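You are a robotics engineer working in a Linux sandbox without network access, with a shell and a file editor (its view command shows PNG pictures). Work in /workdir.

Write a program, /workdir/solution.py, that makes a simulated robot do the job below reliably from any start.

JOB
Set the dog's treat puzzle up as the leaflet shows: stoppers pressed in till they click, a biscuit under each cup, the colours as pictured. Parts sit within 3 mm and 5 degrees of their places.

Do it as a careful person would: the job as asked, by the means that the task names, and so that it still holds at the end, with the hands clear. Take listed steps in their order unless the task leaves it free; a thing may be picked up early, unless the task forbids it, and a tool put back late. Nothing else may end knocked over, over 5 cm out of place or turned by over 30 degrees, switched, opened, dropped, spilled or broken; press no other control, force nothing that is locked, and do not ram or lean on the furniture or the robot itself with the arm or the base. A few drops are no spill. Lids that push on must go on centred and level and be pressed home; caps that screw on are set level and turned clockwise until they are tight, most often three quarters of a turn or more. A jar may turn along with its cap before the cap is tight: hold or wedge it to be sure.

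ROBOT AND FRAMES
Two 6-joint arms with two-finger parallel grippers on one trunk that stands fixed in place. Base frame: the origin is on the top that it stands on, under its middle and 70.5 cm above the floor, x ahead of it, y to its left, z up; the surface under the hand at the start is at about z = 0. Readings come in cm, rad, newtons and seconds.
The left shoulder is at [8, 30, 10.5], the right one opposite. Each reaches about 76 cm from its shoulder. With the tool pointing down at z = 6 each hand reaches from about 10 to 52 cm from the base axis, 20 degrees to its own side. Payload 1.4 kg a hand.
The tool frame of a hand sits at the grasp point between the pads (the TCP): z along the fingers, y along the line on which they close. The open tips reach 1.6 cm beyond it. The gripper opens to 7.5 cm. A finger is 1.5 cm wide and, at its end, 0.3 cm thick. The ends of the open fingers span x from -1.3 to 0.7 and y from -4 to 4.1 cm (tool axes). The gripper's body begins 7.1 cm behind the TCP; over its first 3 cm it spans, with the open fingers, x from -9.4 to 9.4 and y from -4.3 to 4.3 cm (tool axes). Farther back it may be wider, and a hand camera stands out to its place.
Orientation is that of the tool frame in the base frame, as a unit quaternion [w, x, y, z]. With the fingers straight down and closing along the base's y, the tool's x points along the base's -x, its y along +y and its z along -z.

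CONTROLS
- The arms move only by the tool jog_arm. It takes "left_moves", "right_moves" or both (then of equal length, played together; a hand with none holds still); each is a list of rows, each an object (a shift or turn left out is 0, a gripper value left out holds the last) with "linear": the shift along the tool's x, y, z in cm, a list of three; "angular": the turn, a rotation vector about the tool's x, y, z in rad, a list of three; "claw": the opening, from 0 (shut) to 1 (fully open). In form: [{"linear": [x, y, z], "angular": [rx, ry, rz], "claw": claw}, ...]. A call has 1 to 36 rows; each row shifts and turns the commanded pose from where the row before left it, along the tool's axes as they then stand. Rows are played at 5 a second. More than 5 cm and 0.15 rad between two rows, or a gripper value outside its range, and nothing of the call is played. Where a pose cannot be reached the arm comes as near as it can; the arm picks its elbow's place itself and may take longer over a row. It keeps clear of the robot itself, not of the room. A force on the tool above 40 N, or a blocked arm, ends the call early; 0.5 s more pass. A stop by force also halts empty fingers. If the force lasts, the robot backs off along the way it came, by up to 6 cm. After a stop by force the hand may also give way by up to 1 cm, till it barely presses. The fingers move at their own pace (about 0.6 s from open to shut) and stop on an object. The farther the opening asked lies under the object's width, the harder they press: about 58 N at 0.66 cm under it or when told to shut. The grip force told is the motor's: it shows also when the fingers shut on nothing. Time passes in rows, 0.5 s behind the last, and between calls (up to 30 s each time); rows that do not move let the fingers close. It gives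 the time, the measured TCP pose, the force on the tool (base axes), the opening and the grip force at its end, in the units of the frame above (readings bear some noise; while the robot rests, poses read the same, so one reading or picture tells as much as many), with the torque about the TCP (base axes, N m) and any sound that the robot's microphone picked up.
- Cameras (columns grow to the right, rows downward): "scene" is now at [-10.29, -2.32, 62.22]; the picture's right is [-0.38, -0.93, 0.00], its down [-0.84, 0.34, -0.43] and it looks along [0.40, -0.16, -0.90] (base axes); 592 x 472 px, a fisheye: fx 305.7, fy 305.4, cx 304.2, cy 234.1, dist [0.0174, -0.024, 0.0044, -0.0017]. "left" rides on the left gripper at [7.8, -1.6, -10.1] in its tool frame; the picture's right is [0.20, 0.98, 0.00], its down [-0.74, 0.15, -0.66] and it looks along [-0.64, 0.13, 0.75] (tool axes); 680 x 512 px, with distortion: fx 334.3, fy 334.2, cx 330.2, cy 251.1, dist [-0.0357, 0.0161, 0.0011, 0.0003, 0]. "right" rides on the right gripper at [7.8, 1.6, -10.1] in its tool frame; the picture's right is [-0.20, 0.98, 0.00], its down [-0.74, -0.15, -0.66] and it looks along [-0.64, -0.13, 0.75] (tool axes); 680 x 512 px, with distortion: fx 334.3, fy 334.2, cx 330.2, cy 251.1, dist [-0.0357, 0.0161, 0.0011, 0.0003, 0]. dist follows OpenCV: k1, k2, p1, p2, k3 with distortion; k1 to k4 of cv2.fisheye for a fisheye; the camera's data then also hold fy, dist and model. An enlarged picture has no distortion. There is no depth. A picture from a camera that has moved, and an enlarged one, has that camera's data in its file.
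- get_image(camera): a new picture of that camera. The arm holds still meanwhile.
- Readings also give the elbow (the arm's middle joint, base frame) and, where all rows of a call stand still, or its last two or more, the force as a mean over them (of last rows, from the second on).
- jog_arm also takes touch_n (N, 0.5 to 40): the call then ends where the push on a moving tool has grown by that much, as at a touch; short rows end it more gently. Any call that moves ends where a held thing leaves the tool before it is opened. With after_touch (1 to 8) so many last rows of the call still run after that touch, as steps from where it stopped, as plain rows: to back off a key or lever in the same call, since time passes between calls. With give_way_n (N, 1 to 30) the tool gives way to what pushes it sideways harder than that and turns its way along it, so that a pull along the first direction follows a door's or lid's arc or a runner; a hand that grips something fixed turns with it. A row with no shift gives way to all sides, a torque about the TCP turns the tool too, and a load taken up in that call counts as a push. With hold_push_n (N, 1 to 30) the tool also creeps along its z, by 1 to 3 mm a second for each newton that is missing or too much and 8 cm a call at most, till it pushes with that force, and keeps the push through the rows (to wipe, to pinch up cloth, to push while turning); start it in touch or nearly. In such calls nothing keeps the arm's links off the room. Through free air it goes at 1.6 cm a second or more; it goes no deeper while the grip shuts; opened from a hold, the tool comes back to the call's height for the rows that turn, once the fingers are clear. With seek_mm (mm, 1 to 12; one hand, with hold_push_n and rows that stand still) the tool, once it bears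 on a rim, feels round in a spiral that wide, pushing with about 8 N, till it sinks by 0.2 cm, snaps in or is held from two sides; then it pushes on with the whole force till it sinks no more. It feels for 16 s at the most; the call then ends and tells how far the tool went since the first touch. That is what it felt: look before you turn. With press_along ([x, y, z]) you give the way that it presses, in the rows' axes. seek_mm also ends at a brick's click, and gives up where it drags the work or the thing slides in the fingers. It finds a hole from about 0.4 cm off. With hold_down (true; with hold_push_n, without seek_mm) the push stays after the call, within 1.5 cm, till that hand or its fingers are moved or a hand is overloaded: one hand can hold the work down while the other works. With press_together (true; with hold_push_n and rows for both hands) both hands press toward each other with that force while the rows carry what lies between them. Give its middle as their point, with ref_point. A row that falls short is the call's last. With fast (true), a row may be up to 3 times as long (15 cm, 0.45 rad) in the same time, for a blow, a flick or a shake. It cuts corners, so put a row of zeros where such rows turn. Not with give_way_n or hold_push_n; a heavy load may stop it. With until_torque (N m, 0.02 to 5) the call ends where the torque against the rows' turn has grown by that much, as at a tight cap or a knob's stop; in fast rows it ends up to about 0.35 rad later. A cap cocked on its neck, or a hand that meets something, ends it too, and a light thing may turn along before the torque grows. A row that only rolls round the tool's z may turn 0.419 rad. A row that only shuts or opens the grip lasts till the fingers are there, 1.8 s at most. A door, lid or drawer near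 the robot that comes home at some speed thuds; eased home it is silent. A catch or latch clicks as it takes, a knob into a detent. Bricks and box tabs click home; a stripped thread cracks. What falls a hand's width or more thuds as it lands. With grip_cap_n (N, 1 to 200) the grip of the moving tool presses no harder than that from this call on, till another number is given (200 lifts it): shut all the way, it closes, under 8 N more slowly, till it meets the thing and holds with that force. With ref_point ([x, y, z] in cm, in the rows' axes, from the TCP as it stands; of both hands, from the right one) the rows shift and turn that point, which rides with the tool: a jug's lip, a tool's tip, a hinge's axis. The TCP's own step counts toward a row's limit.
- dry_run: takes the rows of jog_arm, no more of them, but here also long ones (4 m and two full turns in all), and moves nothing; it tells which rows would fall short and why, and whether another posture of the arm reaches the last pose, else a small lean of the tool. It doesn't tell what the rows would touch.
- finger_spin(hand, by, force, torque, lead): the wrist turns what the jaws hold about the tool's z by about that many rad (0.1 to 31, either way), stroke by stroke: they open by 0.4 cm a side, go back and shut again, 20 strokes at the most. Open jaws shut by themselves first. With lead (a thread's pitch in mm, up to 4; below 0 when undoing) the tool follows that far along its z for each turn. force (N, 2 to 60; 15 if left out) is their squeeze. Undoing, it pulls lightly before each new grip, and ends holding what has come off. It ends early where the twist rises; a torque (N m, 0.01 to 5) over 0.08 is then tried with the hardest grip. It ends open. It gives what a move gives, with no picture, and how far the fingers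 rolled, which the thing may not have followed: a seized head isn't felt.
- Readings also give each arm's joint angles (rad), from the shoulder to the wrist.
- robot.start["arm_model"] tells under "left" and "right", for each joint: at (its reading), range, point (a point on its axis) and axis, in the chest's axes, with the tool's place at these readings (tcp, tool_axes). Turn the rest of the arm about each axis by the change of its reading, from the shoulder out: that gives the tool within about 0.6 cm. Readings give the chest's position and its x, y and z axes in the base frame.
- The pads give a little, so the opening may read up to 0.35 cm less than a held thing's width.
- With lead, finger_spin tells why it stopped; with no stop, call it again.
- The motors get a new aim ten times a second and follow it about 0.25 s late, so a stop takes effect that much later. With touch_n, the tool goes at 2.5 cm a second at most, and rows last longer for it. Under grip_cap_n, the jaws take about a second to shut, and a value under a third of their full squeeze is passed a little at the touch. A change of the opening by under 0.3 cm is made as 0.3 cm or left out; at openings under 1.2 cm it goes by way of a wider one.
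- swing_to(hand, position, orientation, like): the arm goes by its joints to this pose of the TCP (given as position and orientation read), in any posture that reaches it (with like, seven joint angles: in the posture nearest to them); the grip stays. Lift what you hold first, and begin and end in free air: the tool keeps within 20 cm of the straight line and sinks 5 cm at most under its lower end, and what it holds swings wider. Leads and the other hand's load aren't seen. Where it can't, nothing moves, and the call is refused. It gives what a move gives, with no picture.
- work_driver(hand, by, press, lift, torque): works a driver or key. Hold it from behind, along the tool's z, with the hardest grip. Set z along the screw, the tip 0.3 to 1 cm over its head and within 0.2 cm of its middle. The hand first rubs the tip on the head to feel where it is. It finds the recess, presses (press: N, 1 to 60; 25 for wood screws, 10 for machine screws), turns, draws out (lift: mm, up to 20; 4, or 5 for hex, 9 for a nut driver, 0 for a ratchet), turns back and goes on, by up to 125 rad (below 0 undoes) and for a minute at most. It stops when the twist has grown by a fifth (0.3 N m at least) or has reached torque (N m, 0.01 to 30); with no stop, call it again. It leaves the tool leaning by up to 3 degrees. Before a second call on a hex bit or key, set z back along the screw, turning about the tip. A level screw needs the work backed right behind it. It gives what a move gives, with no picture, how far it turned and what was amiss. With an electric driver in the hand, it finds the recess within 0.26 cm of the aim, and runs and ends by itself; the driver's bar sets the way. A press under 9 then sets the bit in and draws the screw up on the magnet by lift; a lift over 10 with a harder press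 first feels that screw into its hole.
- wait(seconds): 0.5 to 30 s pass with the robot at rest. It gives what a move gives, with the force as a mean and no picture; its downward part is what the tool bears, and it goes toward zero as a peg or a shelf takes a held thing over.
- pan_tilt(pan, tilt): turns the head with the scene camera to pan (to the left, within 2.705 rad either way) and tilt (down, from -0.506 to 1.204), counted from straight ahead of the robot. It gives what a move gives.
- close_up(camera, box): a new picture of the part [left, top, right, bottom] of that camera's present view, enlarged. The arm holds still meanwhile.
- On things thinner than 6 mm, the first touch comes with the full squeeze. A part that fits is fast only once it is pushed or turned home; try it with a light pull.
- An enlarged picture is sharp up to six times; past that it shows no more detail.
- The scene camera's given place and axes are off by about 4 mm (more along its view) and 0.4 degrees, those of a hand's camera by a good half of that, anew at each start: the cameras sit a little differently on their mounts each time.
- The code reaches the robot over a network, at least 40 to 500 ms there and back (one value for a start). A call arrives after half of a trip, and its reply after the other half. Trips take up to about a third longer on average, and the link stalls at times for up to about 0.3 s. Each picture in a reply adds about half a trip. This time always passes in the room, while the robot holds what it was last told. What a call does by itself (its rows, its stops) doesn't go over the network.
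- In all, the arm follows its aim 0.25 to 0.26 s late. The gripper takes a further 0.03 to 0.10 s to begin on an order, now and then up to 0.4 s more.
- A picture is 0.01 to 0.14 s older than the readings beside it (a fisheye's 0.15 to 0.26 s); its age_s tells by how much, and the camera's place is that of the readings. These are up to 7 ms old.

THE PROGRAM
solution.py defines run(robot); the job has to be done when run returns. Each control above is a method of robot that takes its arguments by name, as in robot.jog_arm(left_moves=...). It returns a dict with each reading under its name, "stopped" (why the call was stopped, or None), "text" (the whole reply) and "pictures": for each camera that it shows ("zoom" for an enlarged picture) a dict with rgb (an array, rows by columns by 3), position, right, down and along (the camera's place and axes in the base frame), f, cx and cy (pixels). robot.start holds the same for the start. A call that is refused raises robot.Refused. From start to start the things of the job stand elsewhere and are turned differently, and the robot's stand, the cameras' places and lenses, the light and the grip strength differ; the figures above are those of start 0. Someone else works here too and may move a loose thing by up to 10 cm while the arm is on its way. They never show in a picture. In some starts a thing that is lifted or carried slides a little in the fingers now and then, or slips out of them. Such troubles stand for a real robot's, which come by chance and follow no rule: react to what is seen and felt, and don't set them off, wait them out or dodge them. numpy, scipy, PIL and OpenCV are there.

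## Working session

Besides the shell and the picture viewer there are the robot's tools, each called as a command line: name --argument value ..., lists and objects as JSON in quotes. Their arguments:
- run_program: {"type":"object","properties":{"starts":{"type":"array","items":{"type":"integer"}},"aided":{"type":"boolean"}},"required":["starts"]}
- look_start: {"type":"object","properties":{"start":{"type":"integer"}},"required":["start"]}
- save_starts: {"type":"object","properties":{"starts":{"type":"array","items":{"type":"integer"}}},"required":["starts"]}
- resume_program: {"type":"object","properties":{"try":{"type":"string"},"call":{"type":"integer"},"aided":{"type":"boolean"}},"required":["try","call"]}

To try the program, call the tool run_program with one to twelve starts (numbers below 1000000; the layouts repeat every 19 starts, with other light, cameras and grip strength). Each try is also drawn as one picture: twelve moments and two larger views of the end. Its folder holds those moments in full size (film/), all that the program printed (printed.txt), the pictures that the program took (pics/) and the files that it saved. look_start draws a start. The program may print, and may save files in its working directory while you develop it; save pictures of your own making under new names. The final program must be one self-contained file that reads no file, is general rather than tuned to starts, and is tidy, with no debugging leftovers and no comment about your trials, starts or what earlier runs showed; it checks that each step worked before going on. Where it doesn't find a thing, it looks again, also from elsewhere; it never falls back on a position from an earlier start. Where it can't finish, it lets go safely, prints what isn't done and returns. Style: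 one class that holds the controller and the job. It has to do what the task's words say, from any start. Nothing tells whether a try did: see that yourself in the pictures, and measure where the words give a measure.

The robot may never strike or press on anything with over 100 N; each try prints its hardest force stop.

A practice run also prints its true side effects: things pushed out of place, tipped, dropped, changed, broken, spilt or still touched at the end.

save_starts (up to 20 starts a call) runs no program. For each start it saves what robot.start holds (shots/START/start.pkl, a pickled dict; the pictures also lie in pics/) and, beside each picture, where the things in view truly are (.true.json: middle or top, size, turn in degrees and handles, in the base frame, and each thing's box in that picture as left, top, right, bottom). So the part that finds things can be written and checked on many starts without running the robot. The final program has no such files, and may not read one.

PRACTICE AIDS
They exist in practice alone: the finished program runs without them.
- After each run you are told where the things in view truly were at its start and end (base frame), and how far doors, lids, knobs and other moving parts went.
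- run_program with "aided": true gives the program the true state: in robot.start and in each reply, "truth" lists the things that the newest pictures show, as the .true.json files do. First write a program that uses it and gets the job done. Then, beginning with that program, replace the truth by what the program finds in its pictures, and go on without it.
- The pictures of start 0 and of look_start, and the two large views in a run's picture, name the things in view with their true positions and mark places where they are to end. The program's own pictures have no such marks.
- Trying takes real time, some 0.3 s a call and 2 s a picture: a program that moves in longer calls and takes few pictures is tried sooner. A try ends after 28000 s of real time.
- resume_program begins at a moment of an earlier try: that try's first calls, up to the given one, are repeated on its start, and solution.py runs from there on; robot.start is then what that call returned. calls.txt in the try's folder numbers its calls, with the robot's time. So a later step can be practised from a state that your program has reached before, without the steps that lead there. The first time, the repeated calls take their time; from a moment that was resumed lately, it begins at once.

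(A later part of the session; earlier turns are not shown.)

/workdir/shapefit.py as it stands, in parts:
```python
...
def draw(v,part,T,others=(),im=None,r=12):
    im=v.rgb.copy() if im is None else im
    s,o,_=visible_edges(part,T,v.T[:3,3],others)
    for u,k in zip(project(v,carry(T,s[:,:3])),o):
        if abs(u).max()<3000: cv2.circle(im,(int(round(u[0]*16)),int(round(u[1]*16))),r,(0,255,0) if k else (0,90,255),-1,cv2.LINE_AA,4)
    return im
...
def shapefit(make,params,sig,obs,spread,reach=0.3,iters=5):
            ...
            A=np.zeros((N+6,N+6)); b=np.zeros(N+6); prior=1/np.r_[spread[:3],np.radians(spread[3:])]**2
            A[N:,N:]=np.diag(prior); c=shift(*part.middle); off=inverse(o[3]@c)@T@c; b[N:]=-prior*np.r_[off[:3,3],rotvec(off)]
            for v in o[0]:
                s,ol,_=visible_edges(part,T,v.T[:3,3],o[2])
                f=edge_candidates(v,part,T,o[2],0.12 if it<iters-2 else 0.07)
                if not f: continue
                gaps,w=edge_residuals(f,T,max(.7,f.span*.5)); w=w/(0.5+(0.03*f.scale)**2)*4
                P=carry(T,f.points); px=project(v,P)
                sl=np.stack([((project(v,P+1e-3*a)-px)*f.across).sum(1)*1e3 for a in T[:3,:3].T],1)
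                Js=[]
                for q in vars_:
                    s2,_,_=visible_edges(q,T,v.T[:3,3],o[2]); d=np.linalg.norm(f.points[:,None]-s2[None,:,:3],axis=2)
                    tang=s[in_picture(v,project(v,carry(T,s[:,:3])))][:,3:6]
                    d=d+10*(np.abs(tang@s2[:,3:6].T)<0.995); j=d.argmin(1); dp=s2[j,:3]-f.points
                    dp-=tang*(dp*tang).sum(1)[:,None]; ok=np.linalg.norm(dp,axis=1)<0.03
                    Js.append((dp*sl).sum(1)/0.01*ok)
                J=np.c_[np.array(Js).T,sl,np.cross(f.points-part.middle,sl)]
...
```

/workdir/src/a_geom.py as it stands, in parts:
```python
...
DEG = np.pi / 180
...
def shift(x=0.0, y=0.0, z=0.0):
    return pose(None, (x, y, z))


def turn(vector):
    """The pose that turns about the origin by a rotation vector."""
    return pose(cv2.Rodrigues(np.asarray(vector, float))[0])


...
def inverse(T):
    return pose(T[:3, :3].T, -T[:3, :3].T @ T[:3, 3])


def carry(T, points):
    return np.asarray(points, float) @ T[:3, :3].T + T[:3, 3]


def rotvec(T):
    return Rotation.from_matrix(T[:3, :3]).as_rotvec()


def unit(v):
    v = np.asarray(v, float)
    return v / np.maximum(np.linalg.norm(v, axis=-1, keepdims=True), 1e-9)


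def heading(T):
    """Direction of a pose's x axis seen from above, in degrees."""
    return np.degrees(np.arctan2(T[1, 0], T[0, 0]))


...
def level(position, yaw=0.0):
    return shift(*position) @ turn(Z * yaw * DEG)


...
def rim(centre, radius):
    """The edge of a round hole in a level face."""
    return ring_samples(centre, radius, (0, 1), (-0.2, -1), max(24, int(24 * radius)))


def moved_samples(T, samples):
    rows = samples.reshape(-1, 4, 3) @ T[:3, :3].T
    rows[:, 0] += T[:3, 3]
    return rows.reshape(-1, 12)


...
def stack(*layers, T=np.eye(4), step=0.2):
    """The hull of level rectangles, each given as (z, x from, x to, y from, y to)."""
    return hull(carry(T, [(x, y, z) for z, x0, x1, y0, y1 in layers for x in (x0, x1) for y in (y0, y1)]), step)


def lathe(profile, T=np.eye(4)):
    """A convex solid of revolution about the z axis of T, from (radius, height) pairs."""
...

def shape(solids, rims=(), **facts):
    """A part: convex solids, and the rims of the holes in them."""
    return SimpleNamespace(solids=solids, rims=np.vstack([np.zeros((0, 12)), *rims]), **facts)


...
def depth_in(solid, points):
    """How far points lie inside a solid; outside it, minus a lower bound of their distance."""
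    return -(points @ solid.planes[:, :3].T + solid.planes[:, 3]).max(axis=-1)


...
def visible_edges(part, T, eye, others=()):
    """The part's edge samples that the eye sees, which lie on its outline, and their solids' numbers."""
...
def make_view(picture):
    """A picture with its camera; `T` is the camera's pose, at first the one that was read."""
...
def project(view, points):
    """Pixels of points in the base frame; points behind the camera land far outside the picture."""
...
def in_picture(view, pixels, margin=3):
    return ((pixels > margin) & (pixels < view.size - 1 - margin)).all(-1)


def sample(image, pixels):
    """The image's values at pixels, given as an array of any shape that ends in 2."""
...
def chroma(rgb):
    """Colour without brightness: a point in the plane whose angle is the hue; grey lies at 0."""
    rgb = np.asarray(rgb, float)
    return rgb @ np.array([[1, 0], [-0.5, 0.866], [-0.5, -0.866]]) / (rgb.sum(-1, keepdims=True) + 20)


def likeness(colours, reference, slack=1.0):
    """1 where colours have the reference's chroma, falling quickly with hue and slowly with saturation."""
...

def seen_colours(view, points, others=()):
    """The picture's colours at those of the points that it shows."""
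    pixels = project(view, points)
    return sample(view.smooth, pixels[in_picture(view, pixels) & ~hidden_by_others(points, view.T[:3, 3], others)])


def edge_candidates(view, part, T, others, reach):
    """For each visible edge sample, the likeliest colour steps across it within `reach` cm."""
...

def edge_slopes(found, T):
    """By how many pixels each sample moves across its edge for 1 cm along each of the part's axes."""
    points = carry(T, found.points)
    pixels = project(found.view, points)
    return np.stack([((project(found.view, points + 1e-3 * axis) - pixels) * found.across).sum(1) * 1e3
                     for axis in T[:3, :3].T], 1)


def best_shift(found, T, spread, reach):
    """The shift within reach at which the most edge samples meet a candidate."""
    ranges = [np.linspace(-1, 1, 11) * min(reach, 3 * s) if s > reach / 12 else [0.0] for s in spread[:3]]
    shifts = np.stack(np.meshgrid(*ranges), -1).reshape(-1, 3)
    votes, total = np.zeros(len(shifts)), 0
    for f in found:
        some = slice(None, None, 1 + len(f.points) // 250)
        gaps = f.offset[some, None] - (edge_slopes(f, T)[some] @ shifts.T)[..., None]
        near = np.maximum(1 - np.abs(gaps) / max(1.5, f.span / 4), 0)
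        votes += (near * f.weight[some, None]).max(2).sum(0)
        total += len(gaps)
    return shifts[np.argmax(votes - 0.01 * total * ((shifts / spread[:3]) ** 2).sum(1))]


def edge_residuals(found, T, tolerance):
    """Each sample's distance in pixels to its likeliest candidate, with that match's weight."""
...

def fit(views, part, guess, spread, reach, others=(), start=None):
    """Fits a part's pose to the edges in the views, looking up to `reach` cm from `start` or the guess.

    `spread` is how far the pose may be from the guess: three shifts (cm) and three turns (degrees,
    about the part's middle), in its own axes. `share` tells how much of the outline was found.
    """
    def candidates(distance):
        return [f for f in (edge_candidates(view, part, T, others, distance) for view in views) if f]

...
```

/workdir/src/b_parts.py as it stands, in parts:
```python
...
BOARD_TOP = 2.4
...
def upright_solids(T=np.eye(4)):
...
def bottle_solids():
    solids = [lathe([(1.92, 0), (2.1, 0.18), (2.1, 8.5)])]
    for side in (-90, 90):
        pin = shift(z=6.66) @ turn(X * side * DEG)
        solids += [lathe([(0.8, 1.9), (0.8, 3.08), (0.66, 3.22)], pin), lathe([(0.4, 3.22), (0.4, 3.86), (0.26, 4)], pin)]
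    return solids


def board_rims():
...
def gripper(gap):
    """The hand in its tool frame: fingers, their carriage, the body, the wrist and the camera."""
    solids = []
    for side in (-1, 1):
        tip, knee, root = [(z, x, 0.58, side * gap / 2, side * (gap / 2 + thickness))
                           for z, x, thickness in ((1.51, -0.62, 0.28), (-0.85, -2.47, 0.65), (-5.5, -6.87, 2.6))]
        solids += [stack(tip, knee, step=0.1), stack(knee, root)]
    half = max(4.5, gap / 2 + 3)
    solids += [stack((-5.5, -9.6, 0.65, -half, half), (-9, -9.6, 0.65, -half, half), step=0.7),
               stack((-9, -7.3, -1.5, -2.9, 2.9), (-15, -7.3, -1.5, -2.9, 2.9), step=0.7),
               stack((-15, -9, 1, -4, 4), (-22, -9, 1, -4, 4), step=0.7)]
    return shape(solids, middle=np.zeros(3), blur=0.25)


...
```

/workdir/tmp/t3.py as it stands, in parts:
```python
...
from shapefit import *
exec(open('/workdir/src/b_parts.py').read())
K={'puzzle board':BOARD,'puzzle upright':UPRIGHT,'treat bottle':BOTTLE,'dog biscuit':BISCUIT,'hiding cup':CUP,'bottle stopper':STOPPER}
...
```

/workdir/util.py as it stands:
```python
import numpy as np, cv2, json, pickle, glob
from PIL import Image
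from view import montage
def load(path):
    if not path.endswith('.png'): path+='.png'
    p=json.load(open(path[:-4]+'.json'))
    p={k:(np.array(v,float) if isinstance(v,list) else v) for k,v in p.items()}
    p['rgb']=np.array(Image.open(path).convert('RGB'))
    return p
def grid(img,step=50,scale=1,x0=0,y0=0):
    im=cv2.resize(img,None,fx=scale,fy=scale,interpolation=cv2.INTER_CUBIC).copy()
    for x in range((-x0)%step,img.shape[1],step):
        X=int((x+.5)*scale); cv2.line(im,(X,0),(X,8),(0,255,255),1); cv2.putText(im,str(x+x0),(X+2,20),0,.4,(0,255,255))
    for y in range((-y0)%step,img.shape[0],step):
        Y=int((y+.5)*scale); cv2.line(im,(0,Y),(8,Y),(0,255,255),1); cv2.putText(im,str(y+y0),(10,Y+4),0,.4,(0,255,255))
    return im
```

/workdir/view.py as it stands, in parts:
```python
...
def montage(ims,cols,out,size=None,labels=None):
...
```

```bash
cd /workdir && ls runs/007_start0/pics | head -8; ls runs/010_start0/film | head -20; cat runs/010_start0/calls.txt | head -20; cat runs/010_start0/pics/021_right.json; echo; cat runs/010_start0/pics/022_zoom.json; python3 - <<'E'
import pickle
s,L=pickle.load(open('/workdir/runs/010_start0/log.pkl','rb'))
r=L[-3][2]; print({k:v for k,v in r.items() if k not in('pictures','truth','arm_model')})
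s,L=pickle.load(open('/workdir/runs/007_start0/log.pkl','rb'))
r=L[0][2]; print({k:v for k,v in r.items() if k not in('pictures','truth','arm_model')})
E
cat runs/010_start0/printed.txt
```

```text
000_left.json
000_left.png
000_right.json
000_right.png
000_scene.json
000_scene.png
005_right.json
005_right.png
00_0s.png
01_7s.png
02_12s.png
03_13s.png
04_17s.png
05_19s.png
06_23s.png
07_28s.png
08_34s.png
09_37s.png
10_42s.png
11_42s.png
1 1.4 s pan_tilt
2 2.9 s jog_arm
3 4.4 s jog_arm
4 6.7 s jog_arm
5 9.0 s jog_arm
6 12.4 s jog_arm
7 12.6 s get_image
8 12.9 s close_up
9 16.4 s jog_arm
10 16.6 s get_image
11 16.9 s close_up
12 18.4 s jog_arm
13 18.6 s get_image
14 18.9 s close_up
15 22.4 s jog_arm
16 22.6 s get_image
17 22.8 s close_up
18 26.0 s jog_arm
19 26.1 s get_image
20 26.4 s close_up
{"position": [18.82, 4.08, 17.28], "right": [-0.8797, 0.4666, 0.0919], "down": [0.245, 0.2792, 0.9285], "along": [0.4075, 0.8393, -0.3598], "f": 334.3, "cx": 330.2, "cy": 251.1, "fy": 334.2, "dist": [-0.0357, 0.0161, 0.0011, 0.0003, 0], "model": "radial", "age_s": 0.045}
{"position": [18.81, 4.07, 17.29], "right": [-0.8797, 0.4665, 0.0918], "down": [0.2451, 0.2798, 0.9282], "along": [0.4074, 0.8391, -0.3604], "f": 1383.9, "cx": 387.5, "cy": 1059.5, "age_s": 0.037}{'stopped': None, 'text': 'taken', 'time_s': 37.1, 'left_position': [22.06, 48.03, 20.17], 'left_orientation': [0.161, -0.377, 0.91, 0.068], 'left_ft_force': [-0.2, 0.5, 0.5], 'left_moment': [-0.01, 0.0, 0.0], 'left_finger_gap': 7.5, 'left_gripper_force': 0.1, 'left_joint angles': [-0.845, -0.225, 0.0, 1.712, 1.304, 1.553, -0.056], 'left_elbow': [3.4, 27.11, 36.2], 'right_position': [30.01, 0.12, 22.07], 'right_orientation': [-0.644, 0.66, -0.289, -0.256], 'right_ft_force': [-0.4, 0.6, 1.3], 'right_moment': [0.0, 0.04, 0.01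], 'right_finger_gap': 4.19, 'right_gripper_force': 22.0, 'right_joint angles': [0.593, -0.321, 0.0, 2.506, -0.548, 0.63, -0.831], 'right_elbow': [0.81, -33.49, 35.6], "right joints allow a turn about the tool's z of": [2.793, -1.222], 'chest position': [-0.01, -0.01, 10.49], 'chest axes': [[1.0, 0.0, 0.0], [0.0, 1.0, 0.0], [0.0, 0.0, 1.0]], 'head pan, tilt': [-0.099, 0.798], 'taken': ''}
{'stopped': None, 'text': 'taken', 'time_s': 5.0, 'left_position': [35.98, 29.73, 24.05], 'left_orientation': [0.213, 0.0, 0.977, -0.001], 'left_ft_force': [0.4, 0.1, 0.9], 'left_moment': [-0.02, 0.02, -0.04], 'left_finger_gap': 7.5, 'left_gripper_force': 0.1, 'left_joint angles': [0.009, -0.031, 0.0, 1.398, 1.344, 1.573, 0.007], 'left_elbow': [7.18, 29.99, 36.91], 'right_position': [30.51, -41.92, 20.29], 'right_orientation': [0.114, -0.001, 0.993, -0.002], 'right_ft_force': [1.8, -0.4, 1.3], 'right_moment': [-0.04, 0.0, 0.01], 'right_finger_gap': 7.5, 'right_gripper_force': 0.0, 'right_joint angles': [-0.442, 0.005, 0.0, 1.491, 1.436, 1.478, -0.435], 'right_elbow': [7.89, -30.89, 36.9], "right joints allow a turn about the tool's z of": [2.618, -1.571], 'chest position': [-0.01, -0.01, 10.49], 'chest axes': [[1.0, 0.0, 0.0], [0.0, 1.0, 0.0], [0.0, 0.0, 1.0]], 'head pan, tilt': [-0.386, 1.129], 'taken': ''}
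go right [ 39.7 -29.7  22. ] err [ 0.17  0.04 -0.08] [ 0.02  0.55 -0.11] F [-0.5, -0.4, -1.8] None []
go left [34.  29.7 22. ] err [ 0.13 -0.03  0.06] [-0.23  0.3  -0.04] F [0.2, -0.3, -1.1] None []
go left [22 48 20] err [0.1  0.   0.22] [ 0.2   0.02 -0.07] F [-0.4, -1.0, -0.4] None []
go right [ 28 -12  22] err [-0.05  0.12 -0.17] [-0.68  0.22 -0.15] F [0.5, 1.2, 2.0] None []
go right [30  0 22] err [ 0.07 -0.12  0.12] [-0.16  0.25 -0.27] F [-0.6, 0.4, 0.7] None []
go right [30  0 22] err [-0.03 -0.   -0.11] [-0.25  0.07  0.02] F [-0.4, -0.4, 0.0] None []
grip right 0.3 2.3 0.0 [-0.9, -0.2, 0.1] None
go right [30  0 22] err [0.15 0.07 0.01] [-0.27  0.69 -0.14] F [0.6, 0.1, -0.2] None []
go right [23.5 14.9 12. ] err [ 0.43 -0.21  0.08] [ 0.19 -0.42 -0.02] F [-0.5, 0.0, -0.4] None []
go right [23.5 14.9  6. ] err [0.28 0.08 0.3 ] [ 0.28 -0.35  0.  ] F [1.0, 2.3, 0.3] None []
go right [23.5 14.4  3. ] err [0.02 0.   0.15] [ 0.19 -0.28  0.11] F [1.4, -0.2, 0.2] None []
grip right 0 4.19 22.6 [0.0, -0.1, -0.2] None
go right [23.5 14.4 15. ] err [ 0.11  0.01 -0.03] [ 0.31 -0.16 -0.12] F [-2.9, -2.9, -1.3] None []
go right [30  0 22] err [0.01 0.12 0.07] [-0.22  0.33  0.02] F [-0.4, 0.6, 1.3] None []
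go right [30  0 22] err [-0.1   0.06 -0.12] [-0.15 -0.4  -0.02] F [-1.6, -0.3, -0.3] None []
```

```bash
cd /workdir && python3 - <<'E'
s=open('/workdir/src/a_geom.py').read()
s=s.replace('''def shape(solids, rims=(), **facts):
    """A part: convex solids, and the rims of the holes in them."""
    return SimpleNamespace(solids=solids, rims=np.vstack([np.zeros((0, 12)), *rims]), **facts)
''','''def shape(solids, rims=(), blur=0.03, **facts):
    """A thing made of convex solids, with the rims of its holes; `blur` is how unsure its outline is."""
    points = np.vstack([solid.edges[::3, :3] for solid in solids] + [solid.corners for solid in solids])
    middle = (points.min(0) + points.max(0)) / 2
    return SimpleNamespace(solids=solids, rims=np.vstack([np.zeros((0, 12)), *rims]), blur=blur, points=points,
                           core=np.vstack([solid.core for solid in solids]), middle=middle,
                           radius=np.linalg.norm(points - middle, axis=1).max(), **facts)


def clearance(bodies, obstacles, enough=3.0):
    """The least distance between two lists of (shape, pose); negative where they overlap."""
    least = enough
    for a, place_a in bodies:
        for b, place_b in obstacles:
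            a_in_b = inverse(place_b) @ place_a
            for inner, outer, T in (a, b, a_in_b), (b, a, inverse(a_in_b)):
                points = carry(T, inner.points)
                points = points[np.linalg.norm(points - outer.middle, axis=1) < outer.radius + least]
                if len(points) == 0:
                    break
                least = min(least, *(-depth_in(solid, points).max() for solid in outer.solids))
    return least
''')
a=s.index('def fit(')
s=s[:a]+'''def fit(views, part, guess, spread, reach, others=(), start=None, pivot=None):
    """Fits a part's pose to the edges in the views, looking up to `reach` cm from `start` or the guess.

    `spread` is how far the pose may be from the guess: three shifts (cm) and three turns (degrees)
    in the frame `pivot`, by default the part's own axes at its middle. The result's `share` tells
    how clearly the outline showed, from 0 to 1, and `length` how many cm of it were in sight.
    """
    def candidates(distance):
        return [f for f in (edge_candidates(view, part, T, others, distance) for view in views) if f]

    spread = np.asarray(spread, float)
    prior = 1 / np.r_[spread[:3], spread[3:] * DEG] ** 2
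    pivot = shift(*part.middle) if pivot is None else pivot
    back = inverse(pivot)
    T = guess if start is None else start
    if reach > 0.25:
        T = T @ pivot @ shift(*best_shift(candidates(reach), T, pivot, spread, reach)) @ back
        reach *= 0.6
    reaches = [reach]
    while reaches[-1] > 0.1:
        reaches.append(reaches[-1] * 0.55)
    for stage in reaches + reaches[-1:]:
        found = candidates(stage)
        for narrowing in (0.6, 0.45, 0.35, 0.25):
            offset = inverse(guess @ pivot) @ T @ pivot
            normal, pull = np.diag(prior), -prior * np.r_[offset[:3, 3], rotvec(offset)]
            for f in found:
                gaps, weights = edge_residuals(f, T, max(f.span * narrowing, 0.7))
                weights = weights / (0.3 + (0.02 * f.scale) ** 2)
                slopes = edge_slopes(f, T, pivot)
                jacobian = np.hstack([slopes, np.cross(carry(back, f.points), slopes)])
                normal += jacobian.T @ (jacobian * weights[:, None])
                pull += jacobian.T @ (gaps * weights)
            step = np.linalg.solve(normal, pull)
            T = T @ pivot @ shift(*step[:3]) @ turn(step[3:]) @ back
    weights = np.concatenate([[]] + [edge_residuals(f, T, 1.0 + 0.03 * f.scale)[1][f.outline] for f in found])
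    return SimpleNamespace(T=T, share=weights.sum() / max(len(weights), 12), length=0.2 * len(weights),
                           information=normal)


def colour_match(view, part, T, others=()):
    """How well the picture has the part's colour where the part would be, from 0 to 1."""
    colours = seen_colours(view, carry(T, part.core), others)
    return np.percentile(resemblance(colours, part.colour), 65) if len(colours) > 5 else 0.0


def search(view, part, attitudes, places, count):
    """The likeliest poses of a part in a picture: one of the attitudes, shifted to one of the places."""
    alike = resemblance(view.smooth, part.colour).astype(np.float32)
    eye, poses, scores = view.T[:3, 3], [], []
    for attitude in attitudes:
        pixels = project(view, places + carry(attitude, part.middle))
        spots = places[in_picture(view, pixels) & (sample(cv2.blur(alike, (15, 15)), pixels) > 0.2)]
        tiles = np.unique(spots // 12, axis=0, return_inverse=True)[1].ravel()
        for tile in (spots[tiles == number] for number in np.unique(tiles)):
            samples, outline, _ = visible_edges(part, attitude, eye - tile.mean(0))
            samples = moved_samples(attitude, samples[outline][::1 + outline.sum() // 60])
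            across = unit(np.cross(samples[:, 3:6], samples[:, :3] + tile.mean(0) - eye))
            across *= part.grain * np.sign((across * (samples[:, 6:9] + samples[:, 9:])).sum(1))[:, None]
            inner, outer = (project(view, tile[:, None] + samples[:, :3] + side * across) for side in (-1, 1))
            step = np.linalg.norm(sample(view.smooth, inner) - sample(view.smooth, outer), axis=-1)
            edge = step / (step + 25) * sample(alike, inner) * (1 - 0.5 * sample(alike, outer))
            score = (edge * in_picture(view, outer)).mean(1)
            best = np.argsort(-score)[:60]
            poses += [shift(*place) @ attitude for place in tile[best]]
            scores += list(score[best])
    chosen = []
    for i in np.argsort(scores)[::-1]:
        if len(chosen) == count or scores[i] < 0.1:
            break
        if all(np.linalg.norm(carry(poses[i], part.middle) - carry(T, part.middle)) > 2 for T in chosen):
            chosen.append(poses[i])
    return chosen
'''
s=s.replace('''def edge_slopes(found, T):
    """By how many pixels each sample moves across its edge for 1 cm along each of the part's axes."""''','''def edge_slopes(found, T, pivot):
    """By how many pixels each sample moves across its edge for 1 cm along each of the pivot's axes."""''')
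s=s.replace("for axis in T[:3, :3].T], 1)","for axis in (T @ pivot)[:3, :3].T], 1)")
s=s.replace("def best_shift(found, T, spread, reach):","def best_shift(found, T, pivot, spread, reach):").replace("(edge_slopes(f, T)[some] @","(edge_slopes(f, T, pivot)[some] @")
s=s.replace('''def seen_colours(''','''def resemblance(colours, rgb):
    """How like a colour the colours are, allowing for light and shade."""
    brightness = np.log((np.sum(colours, axis=-1) + 20) / sum(rgb))
    return likeness(colours, chroma(rgb)) * np.exp(-0.5 * (brightness / 0.55) ** 2)


def seen_colours(''')
open('/workdir/src/a_geom.py','w').write(s)
s=open('/workdir/src/b_parts.py').read()
a=s.index('    return shape(solids, middle=np.zeros(3)')
s=s[:a]+'''    return shape(solids, blur=0.25)


SLAB = stack((0, -9.2, 9.2, -12.5, 12.5), (BOARD_TOP, -9.2, 9.2, -12.5, 12.5), step=0.4)
BOARD = shape([SLAB], board_rims(), name="board", colour=(235, 195, 130), grain=0.5)
LEAFLET = shape([stack((0, -9.65, 9.65, -21, 21), (26.5, -0.05, 0.05, -21, 21), step=0.8)], name="leaflet", colour=(185, 183, 175), grain=0.8)
UPRIGHT = shape(upright_solids(), name="upright", colour=(200, 160, 100), grain=0.3)
BOTTLE = shape(bottle_solids(), [rim(Z * 8.5, 1.74)], name="bottle", colour=(205, 122, 52), grain=0.3)
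STOPPER = shape([lathe([(2.16, 0.65), (2.16, 1.76), (1.96, 1.96)]), lathe([(1.58, 0), (1.7, 0.18), (1.7, 0.65)])], [rim(Z * 1.96, 0.7)], name="stopper", colour=(225, 224, 220), grain=0.3)
CUPS = {name: shape([lathe([(2.5, 0), (2.61, 0.11), (2.61, 0.8), (2.0, 3.4), (1.2, 3.9)]), lathe([(1.2, 3.9), (1.2, 5.5), (1.0, 5.7)])], name=name + " cup", colour=colour, grain=0.3)
        for name, colour in dict(red=(180, 60, 50), yellow=(215, 185, 70), blue=(60, 100, 165)).items()}
BISCUIT = shape([lathe([(1.2, 0), (1.45, 0.25), (1.45, 1.55), (1.2, 1.8)])], name="biscuit", colour=(135, 88, 58), grain=0.3)
'''
open('/workdir/src/b_parts.py','w').write(s)
E
cat > tmp/t4.py <<'E'
import sys,pickle,json,time; sys.path.insert(0,'/workdir')
from shapefit import *
exec(open('/workdir/src/b_parts.py').read())
def grid_(x0,x1,y0,y1,z,s): return np.stack(np.meshgrid(np.arange(x0,x1,s),np.arange(y0,y1,s),[z]),-1).reshape(-1,3)
for n in sys.argv[1:]:
    v=make_view(load(n)); im=v.rgb.copy(); print(n)
    for k,att,z,c in ((BOARD,range(-30,31,4),0,2),(LEAFLET,range(-20,21,4),0,2),(UPRIGHT,range(0,180,15),.5,5),(BOTTLE,range(0,180,15),.4,4),(STOPPER,[0],.4,4),(BISCUIT,[0],.4,5),*[(c,[0],.4,2) for c in CUPS.values()]):
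        t=time.time(); H=search(v,k,[level((0,0,0),a) for a in att],grid_(10,62 if k is LEAFLET else 48,-65,50,z,k.grain*1.3),c); t1=time.time()-t
        out=[]
        for T in H:
            r=fit([v],k,T,[1,1,.25,.3,.3,10 if len(att)>1 else .1],k.grain*2.5); m=colour_match(v,k,r.T)
            out.append('(%.1f %.1f %.1f %.0f s%.2f c%.2f)'%(*r.T[:3,3],heading(r.T),r.share,m))
            if r.share>.45: im=draw(v,k,r.T,im=im)
        print('  ',k.name,'%.1fs'%t1,*out)
    globals().setdefault('ims',[]).append(im)
montage(ims,3,'/workdir/tmp/a.png')
E
time python3 tmp/t4.py runs/004_start0/pics/{008_zoom,013_zoom,017_zoom,016_zoom} runs/007_start0/pics/005_right runs/010_start0/pics/021_right
```

```text
runs/004_start0/pics/008_zoom
   board 0.4s (47.2 8.7 -0.4 3 s0.14 c0.50) (44.4 12.9 0.4 6 s0.11 c0.52)
   leaflet 0.3s (55.5 18.2 -0.9 0 s0.51 c0.94) (54.9 18.7 -0.3 -10 s0.36 c0.94)
   upright 0.8s (45.0 -3.6 0.5 -3 s0.34 c0.77) (46.7 -3.7 0.5 -3 s0.37 c0.73) (34.5 2.5 0.6 151 s0.13 c0.89) (43.0 20.6 0.4 93 s0.19 c0.62) (47.9 22.2 0.5 75 s0.21 c0.62)
   bottle 0.9s (35.6 6.6 0.8 63 s0.22 c0.81) (32.5 6.5 0.4 122 s0.28 c0.80) (42.2 39.2 0.3 78 s0.11 c0.90) (47.9 5.6 0.4 120 s0.25 c0.70)
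   stopper 0.1s (31.7 12.7 0.2 -0 s0.69 c0.98) (46.1 37.1 0.4 -0 s0.23 c0.89) (47.6 -0.8 0.4 0 s0.25 c0.92) (46.4 16.0 0.4 0 s0.21 c0.86)
   biscuit 0.1s (41.9 35.6 0.4 -0 s0.22 c0.92) (42.0 33.8 0.4 -0 s0.22 c0.93) (42.3 8.4 0.4 -0 s0.21 c0.90) (46.9 -4.3 0.4 0 s0.21 c0.83) (42.1 30.4 0.3 -0 s0.18 c0.93)
   red cup 0.1s (36.2 26.6 0.3 -0 s0.56 c0.93) (35.1 26.3 0.5 0 s0.16 c0.99)
   yellow cup 0.1s (37.0 18.4 0.5 -0 s0.63 c0.96) (35.0 17.1 0.4 0 s0.11 c0.98)
   blue cup 0.1s (35.2 34.8 0.5 0 s0.53 c0.94) (34.2 34.4 0.5 0 s0.16 c0.98)
runs/004_start0/pics/013_zoom
   board 0.7s (45.7 25.3 -0.1 -10 s0.12 c0.54) (45.1 19.0 0.1 -1 s0.13 c0.50)
   leaflet 0.2s (36.7 31.4 0.1 -13 s0.11 c0.24) (9.7 30.0 -0.0 13 s0.12 c0.09)
   upright 1.1s (11.5 25.6 0.7 104 s0.22 c0.77) (11.7 27.5 0.5 45 s0.17 c0.76) (40.1 19.9 0.5 137 s0.15 c0.63) (43.0 21.0 0.4 94 s0.19 c0.61) (44.4 12.3 0.3 74 s0.21 c0.49)
   bottle 1.4s (12.1 26.3 0.4 121 s0.13 c0.76) (42.1 39.3 0.4 60 s0.09 c0.89) (14.4 29.4 0.5 15 s0.16 c0.76) (16.6 34.2 0.5 118 s0.14 c0.81)
   stopper 0.1s (24.3 14.4 0.1 -0 s0.75 c0.98) (31.7 12.6 0.1 -0 s0.74 c0.98) (11.8 34.8 0.4 0 s0.17 c0.98) (46.1 37.2 0.4 0 s0.20 c0.88)
   biscuit 0.1s (25.2 22.1 0.1 -0 s0.54 c0.97) (24.5 28.2 0.2 -0 s0.57 c0.99) (23.9 34.4 0.2 -0 s0.55 c0.99) (41.9 35.7 0.4 -0 s0.20 c0.94) (16.9 35.7 0.4 0 s0.23 c0.91)
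   red cup 0.1s (36.1 26.6 0.3 -0 s0.53 c0.93) (34.8 25.7 0.4 0 s0.10 c0.99)
   yellow cup 0.1s (37.0 18.3 0.4 0 s0.62 c0.96) (35.7 17.4 0.5 0 s0.13 c0.98)
   blue cup 0.0s (35.2 34.7 0.5 0 s0.51 c0.94) (34.1 34.4 0.4 0 s0.15 c0.98)
runs/004_start0/pics/017_zoom
   board 0.5s (41.2 -49.8 -0.1 -15 s0.08 c0.55) (43.1 -50.8 -0.2 1 s0.11 c0.66)
   leaflet 0.1s
   upright 1.0s (36.6 -35.5 -0.0 -1 s0.62 c0.97) (36.4 -42.9 0.2 -1 s0.56 c0.92) (37.8 -36.5 0.6 107 s0.41 c0.97) (36.2 -50.3 0.3 -2 s0.53 c0.89) (34.2 -33.9 0.6 114 s0.41 c0.97)
   bottle 1.1s (26.2 -36.4 0.4 47 s0.56 c0.98) (39.6 -45.7 -0.1 75 s0.20 c0.70) (24.0 -34.1 0.4 74 s0.17 c0.89) (26.4 -36.5 1.1 32 s0.28 c0.94)
   stopper 0.1s (21.6 -48.8 0.4 0 s0.09 c0.98) (14.1 -49.9 0.4 -0 s0.14 c0.96) (19.0 -50.3 0.4 -0 s0.10 c0.98) (12.9 -47.6 0.4 -0 s0.11 c0.96)
   biscuit 0.1s (17.8 -40.2 0.3 -0 s0.20 c0.92) (43.5 -44.9 0.4 -0 s0.22 c0.86) (26.3 -48.1 0.4 -0 s0.24 c0.63) (44.5 -65.0 0.5 -0 s0.22 c0.85) (16.3 -38.3 0.4 -0 s0.22 c0.73)
   red cup 0.1s
   yellow cup 0.1s (41.9 -40.2 0.5 0 s0.15 c0.52) (38.5 -37.8 0.3 -0 s0.17 c0.51)
   blue cup 0.0s
runs/004_start0/pics/016_zoom
   board 0.8s (30.0 -9.3 -0.4 8 s0.66 c0.99) (31.2 -17.5 -0.4 8 s0.40 c0.98)
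   leaflet 0.1s
   upright 1.2s (26.8 1.4 0.5 166 s0.29 c0.92) (18.9 -0.3 0.6 70 s0.30 c0.90) (20.4 1.1 0.5 11 s0.31 c0.91) (23.1 1.6 0.5 8 s0.40 c0.91) (28.7 1.6 0.5 163 s0.29 c0.92)
   bottle 1.6s (22.9 4.5 0.5 121 s0.22 c0.81) (20.4 4.2 0.4 122 s0.20 c0.78) (30.0 5.5 0.1 72 s0.25 c0.82) (26.8 5.0 0.3 120 s0.23 c0.82)
   stopper 0.0s (46.7 -0.9 0.4 -0 s0.21 c0.91) (44.5 -0.9 0.4 0 s0.18 c0.84) (45.7 1.6 0.4 0 s0.13 c0.90) (45.7 4.1 0.4 0 s0.14 c0.90)
   biscuit 0.1s (25.6 -8.8 0.4 -0 s0.23 c0.88) (26.8 -17.1 0.4 -0 s0.20 c0.87) (25.8 -19.4 0.4 -0 s0.18 c0.63) (46.8 -4.5 0.4 -0 s0.21 c0.84) (28.1 6.5 0.4 0 s0.17 c0.83)
   red cup 0.1s (25.7 -10.0 0.4 -0 s0.19 c0.13) (26.8 -18.4 0.4 -0 s0.17 c0.08)
   yellow cup 0.1s (32.4 -19.0 0.3 0 s0.11 c0.55) (26.8 -19.7 0.4 -0 s0.10 c0.54)
   blue cup 0.0s
runs/007_start0/pics/005_right
   board 0.4s (46.6 -41.2 -0.2 22 s0.08 c0.44) (47.9 -33.0 0.2 -14 s0.08 c0.68)
   leaflet 0.2s (43.9 -40.4 -0.1 3 s0.12 c0.04) (44.0 -36.5 -0.1 2 s0.20 c0.01)
   upright 0.8s (36.3 -41.9 0.7 2 s0.55 c0.96) (36.4 -33.2 -0.1 27 s0.36 c0.94) (40.6 -42.4 0.6 12 s0.31 c0.95) (36.6 -49.6 0.7 2 s0.46 c0.82) (34.3 -42.0 1.2 170 s0.38 c0.96)
   bottle 1.1s (40.4 -32.6 0.5 59 s0.18 c0.70) (36.9 -63.8 0.5 -3 s0.16 c0.87) (39.6 -51.5 -0.2 21 s0.30 c0.82) (26.1 -48.2 0.5 59 s0.24 c0.22)
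   stopper 0.1s (36.6 -38.9 0.5 -0 s0.15 c0.32) (36.8 -45.4 0.4 0 s0.18 c0.29) (34.1 -33.8 0.4 -0 s0.11 c0.18) (39.5 -45.9 0.4 -0 s0.18 c0.54)
   biscuit 0.1s (43.7 -45.9 0.5 0 s0.24 c0.91) (43.5 -39.8 0.4 -0 s0.20 c0.88) (42.7 -58.0 0.4 -0 s0.25 c0.84) (35.9 -25.1 0.4 -0 s0.12 c0.94) (37.4 -58.6 0.4 -0 s0.17 c0.89)
   red cup 0.0s
   yellow cup 0.1s (43.7 -30.0 0.4 0 s0.16 c0.59) (46.2 -29.9 0.4 0 s0.16 c0.53)
   blue cup 0.0s
runs/010_start0/pics/021_right
   board 0.6s (46.9 43.7 -0.0 26 s0.13 c0.30) (40.3 40.5 0.1 18 s0.10 c0.22)
   leaflet 0.3s (21.5 9.9 -0.0 20 s0.09 c0.14) (19.4 9.9 0.0 20 s0.00 c0.57)
   upright 1.1s (27.7 43.4 0.4 92 s0.33 c0.57) (27.0 40.3 0.6 89 s0.33 c0.55) (28.3 45.4 0.9 60 s0.33 c0.58) (29.3 49.3 0.7 106 s0.29 c0.58) (26.7 37.9 0.8 91 s0.26 c0.51)
   bottle 1.3s (12.5 29.7 0.4 150 s0.11 c0.85) (16.4 16.3 0.5 44 s0.13 c0.81) (16.3 18.4 0.4 46 s0.13 c0.81) (12.0 31.9 0.4 136 s0.11 c0.73)
   stopper 0.1s (31.3 13.4 1.1 0 s0.70 c0.95) (23.7 14.9 1.1 -0 s0.73 c0.95) (20.7 41.6 0.4 0 s0.16 c0.82) (18.7 41.9 0.5 -0 s0.10 c0.88)
   biscuit 0.1s (24.4 23.0 0.8 -0 s0.59 c0.96) (23.5 29.0 0.9 0 s0.62 c0.97) (22.6 35.6 0.6 0 s0.41 c0.94) (41.2 41.5 0.5 -0 s0.29 c0.67) (17.4 21.3 0.4 -0 s0.12 c0.86)
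   red cup 0.1s (35.1 27.6 1.0 0 s0.54 c0.94) (36.3 29.2 1.0 0 s0.28 c0.89)
   yellow cup 0.1s (36.3 19.4 1.1 0 s0.57 c0.98) (38.9 21.7 0.6 0 s0.18 c0.96)
   blue cup 0.0s (34.0 36.0 0.9 0 s0.63 c0.93) (34.1 36.1 0.9 0 s0.64 c0.93)/workdir/src/a_geom.py:457: RuntimeWarning: Mean of empty slice.
  score = (edge * in_picture(view, outer)).mean(1)
numpy/_core/_methods.py:136: RuntimeWarning: invalid value encountered in divide
  ret = um.true_divide(

real	0m30.336s
user	0m36.482s
sys	0m0.624s
```

View /workdir/tmp/a.png

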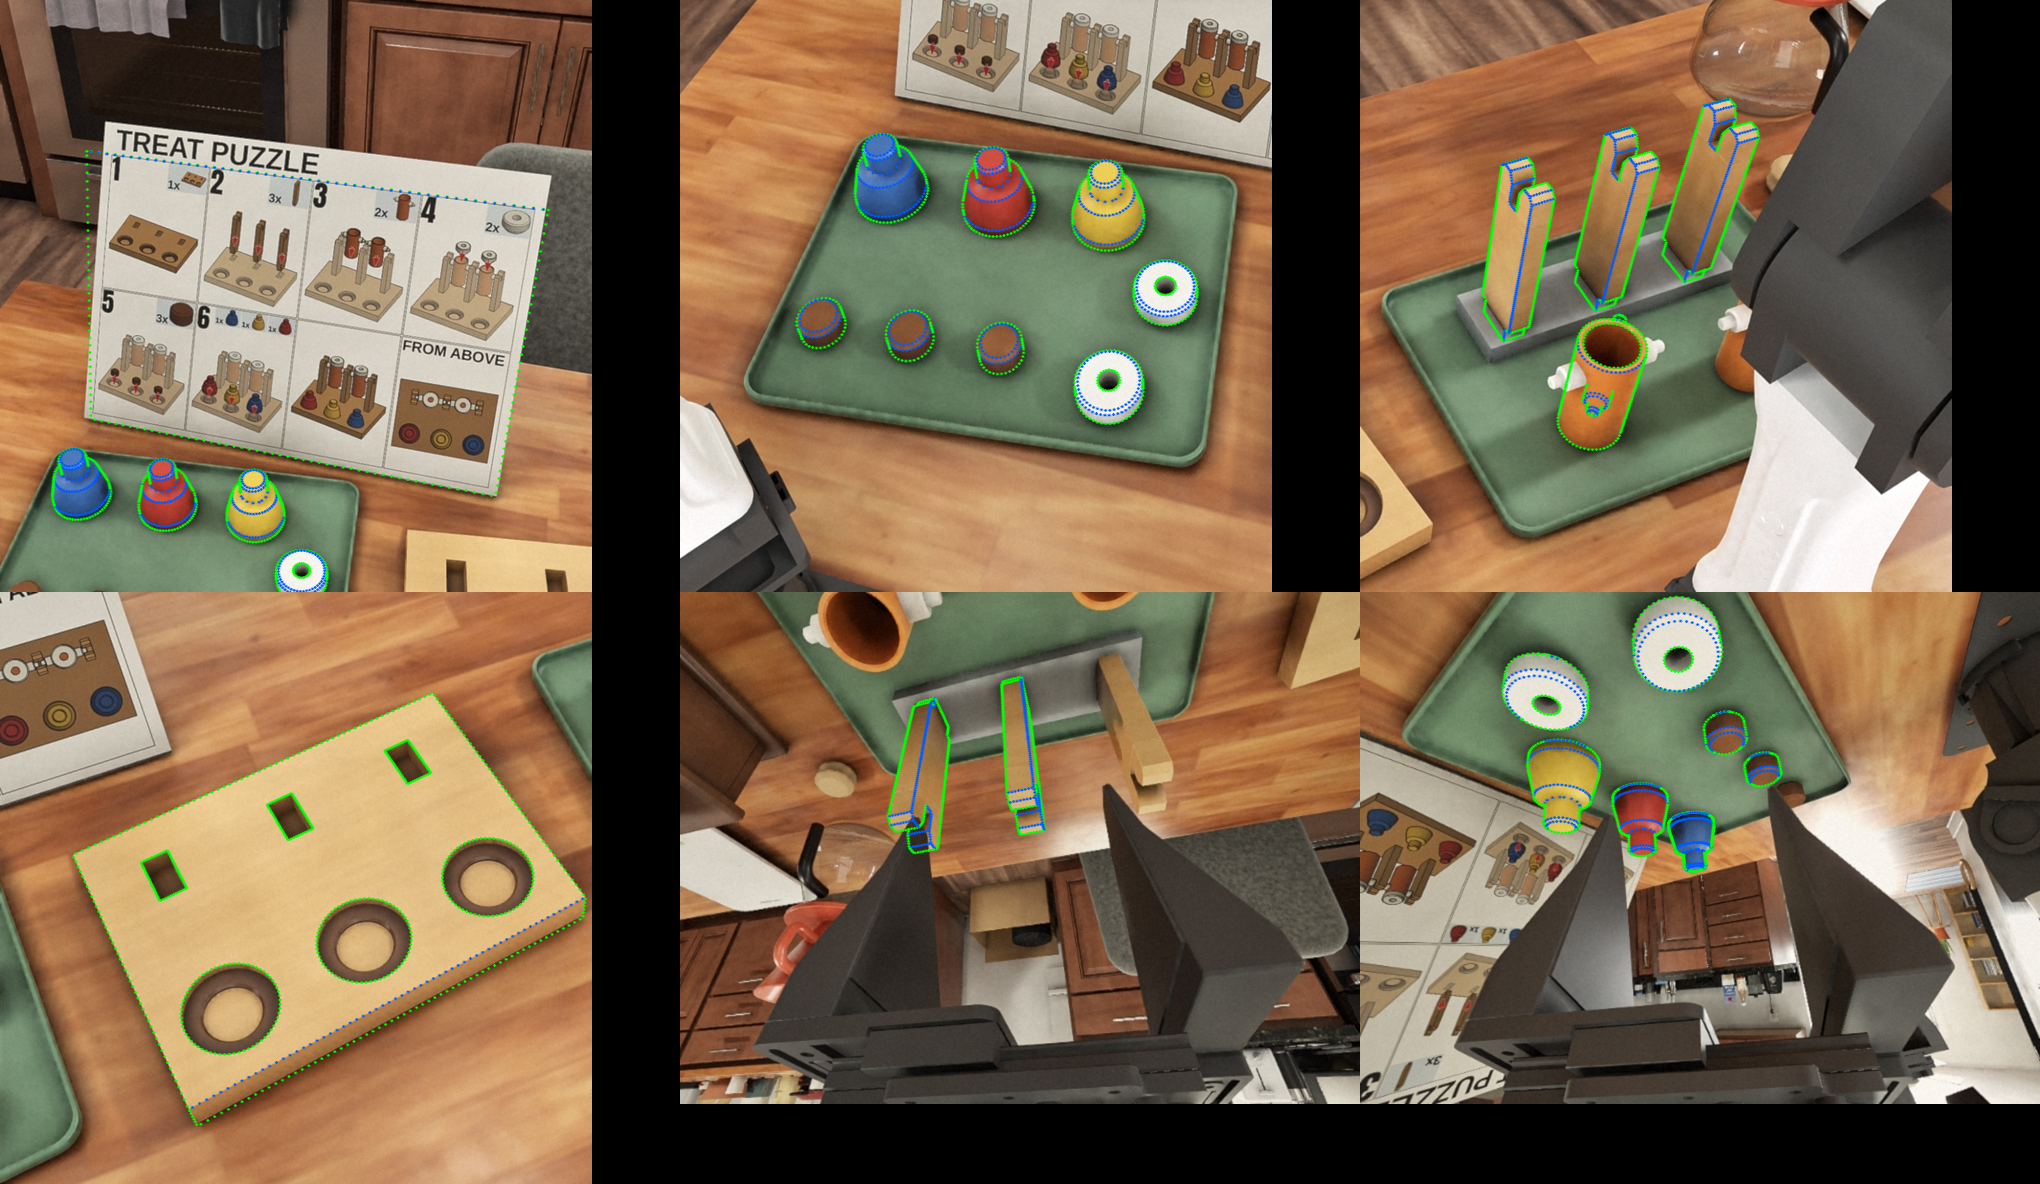

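```bash
cd /workdir && sed -i 's/sl=np.stack(\[((project(v,P+1e-3\*a)/sl=np.stack([((project(v,P+1e-3*a)/' shapefit.py && cat > tmp/t5.py <<'E'
import sys,pickle,json,time; sys.path.insert(0,'/workdir')
from shapefit import *
v=make_view(load('runs/004_start0/pics/008_zoom')); v.T=shift(-.7,.6,.3)@v.T
px=np.array([(105,121),(551,175),(497,495),(85,417)],float)
def corners(p): 
    x0,x1,y,w,z1=p; return np.array([(x1,y+w/2,z1),(x1,y-w/2,z1),(x0,y-w/2,0.1),(x0,y+w/2,0.1)])
r=least_squares(lambda p:(project(v,corners(p))-px).ravel(),[44,53,18.8,42,26.5]); print(r.x,r.fun)
r=least_squares(lambda p:(project(v,corners([*p,42,26.5]))-px).ravel(),[44,53,18.8]); print(r.x,r.fun)
c=corners([*r.x,42,26.5]); L=np.linalg.norm(c[0]-c[3]); print(L)
u,w=np.meshgrid(np.arange(0,42,.04),np.arange(L,0,-.04))
P=c[3]+u[...,None]/42*(c[2]-c[3])+w[...,None]/L*(c[0]-c[3])
im=sample(v.rgb,project(v,P)); Image.fromarray(grid(im,50)).save('tmp/a.png')
for n,uu in (('r',33.2),('y',36.3),('b',39.4),('brown',35)):
    col=im[int((L-4.6)/.04)-6:int((L-4.6)/.04)+6,int(uu/.04)-6:int(uu/.04)+6].reshape(-1,3); print(n,np.median(col,0))
E
python3 tmp/t5.py
```

```text
[44.687 59.214 18.954 42.223 26.616] [ 0.427 -1.411  1.341  1.559 -2.02   1.645  0.161 -2.149]
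[44.658 59.298 18.942] [ 2.157 -0.57  -0.034  2.071 -3.104  1.675  1.133 -1.731]
30.187516028546316
r [118.  48.  44.]
y [156. 122.  58.]
b [46.5 61.  91. ]
brown [130.  93.  60.]
```

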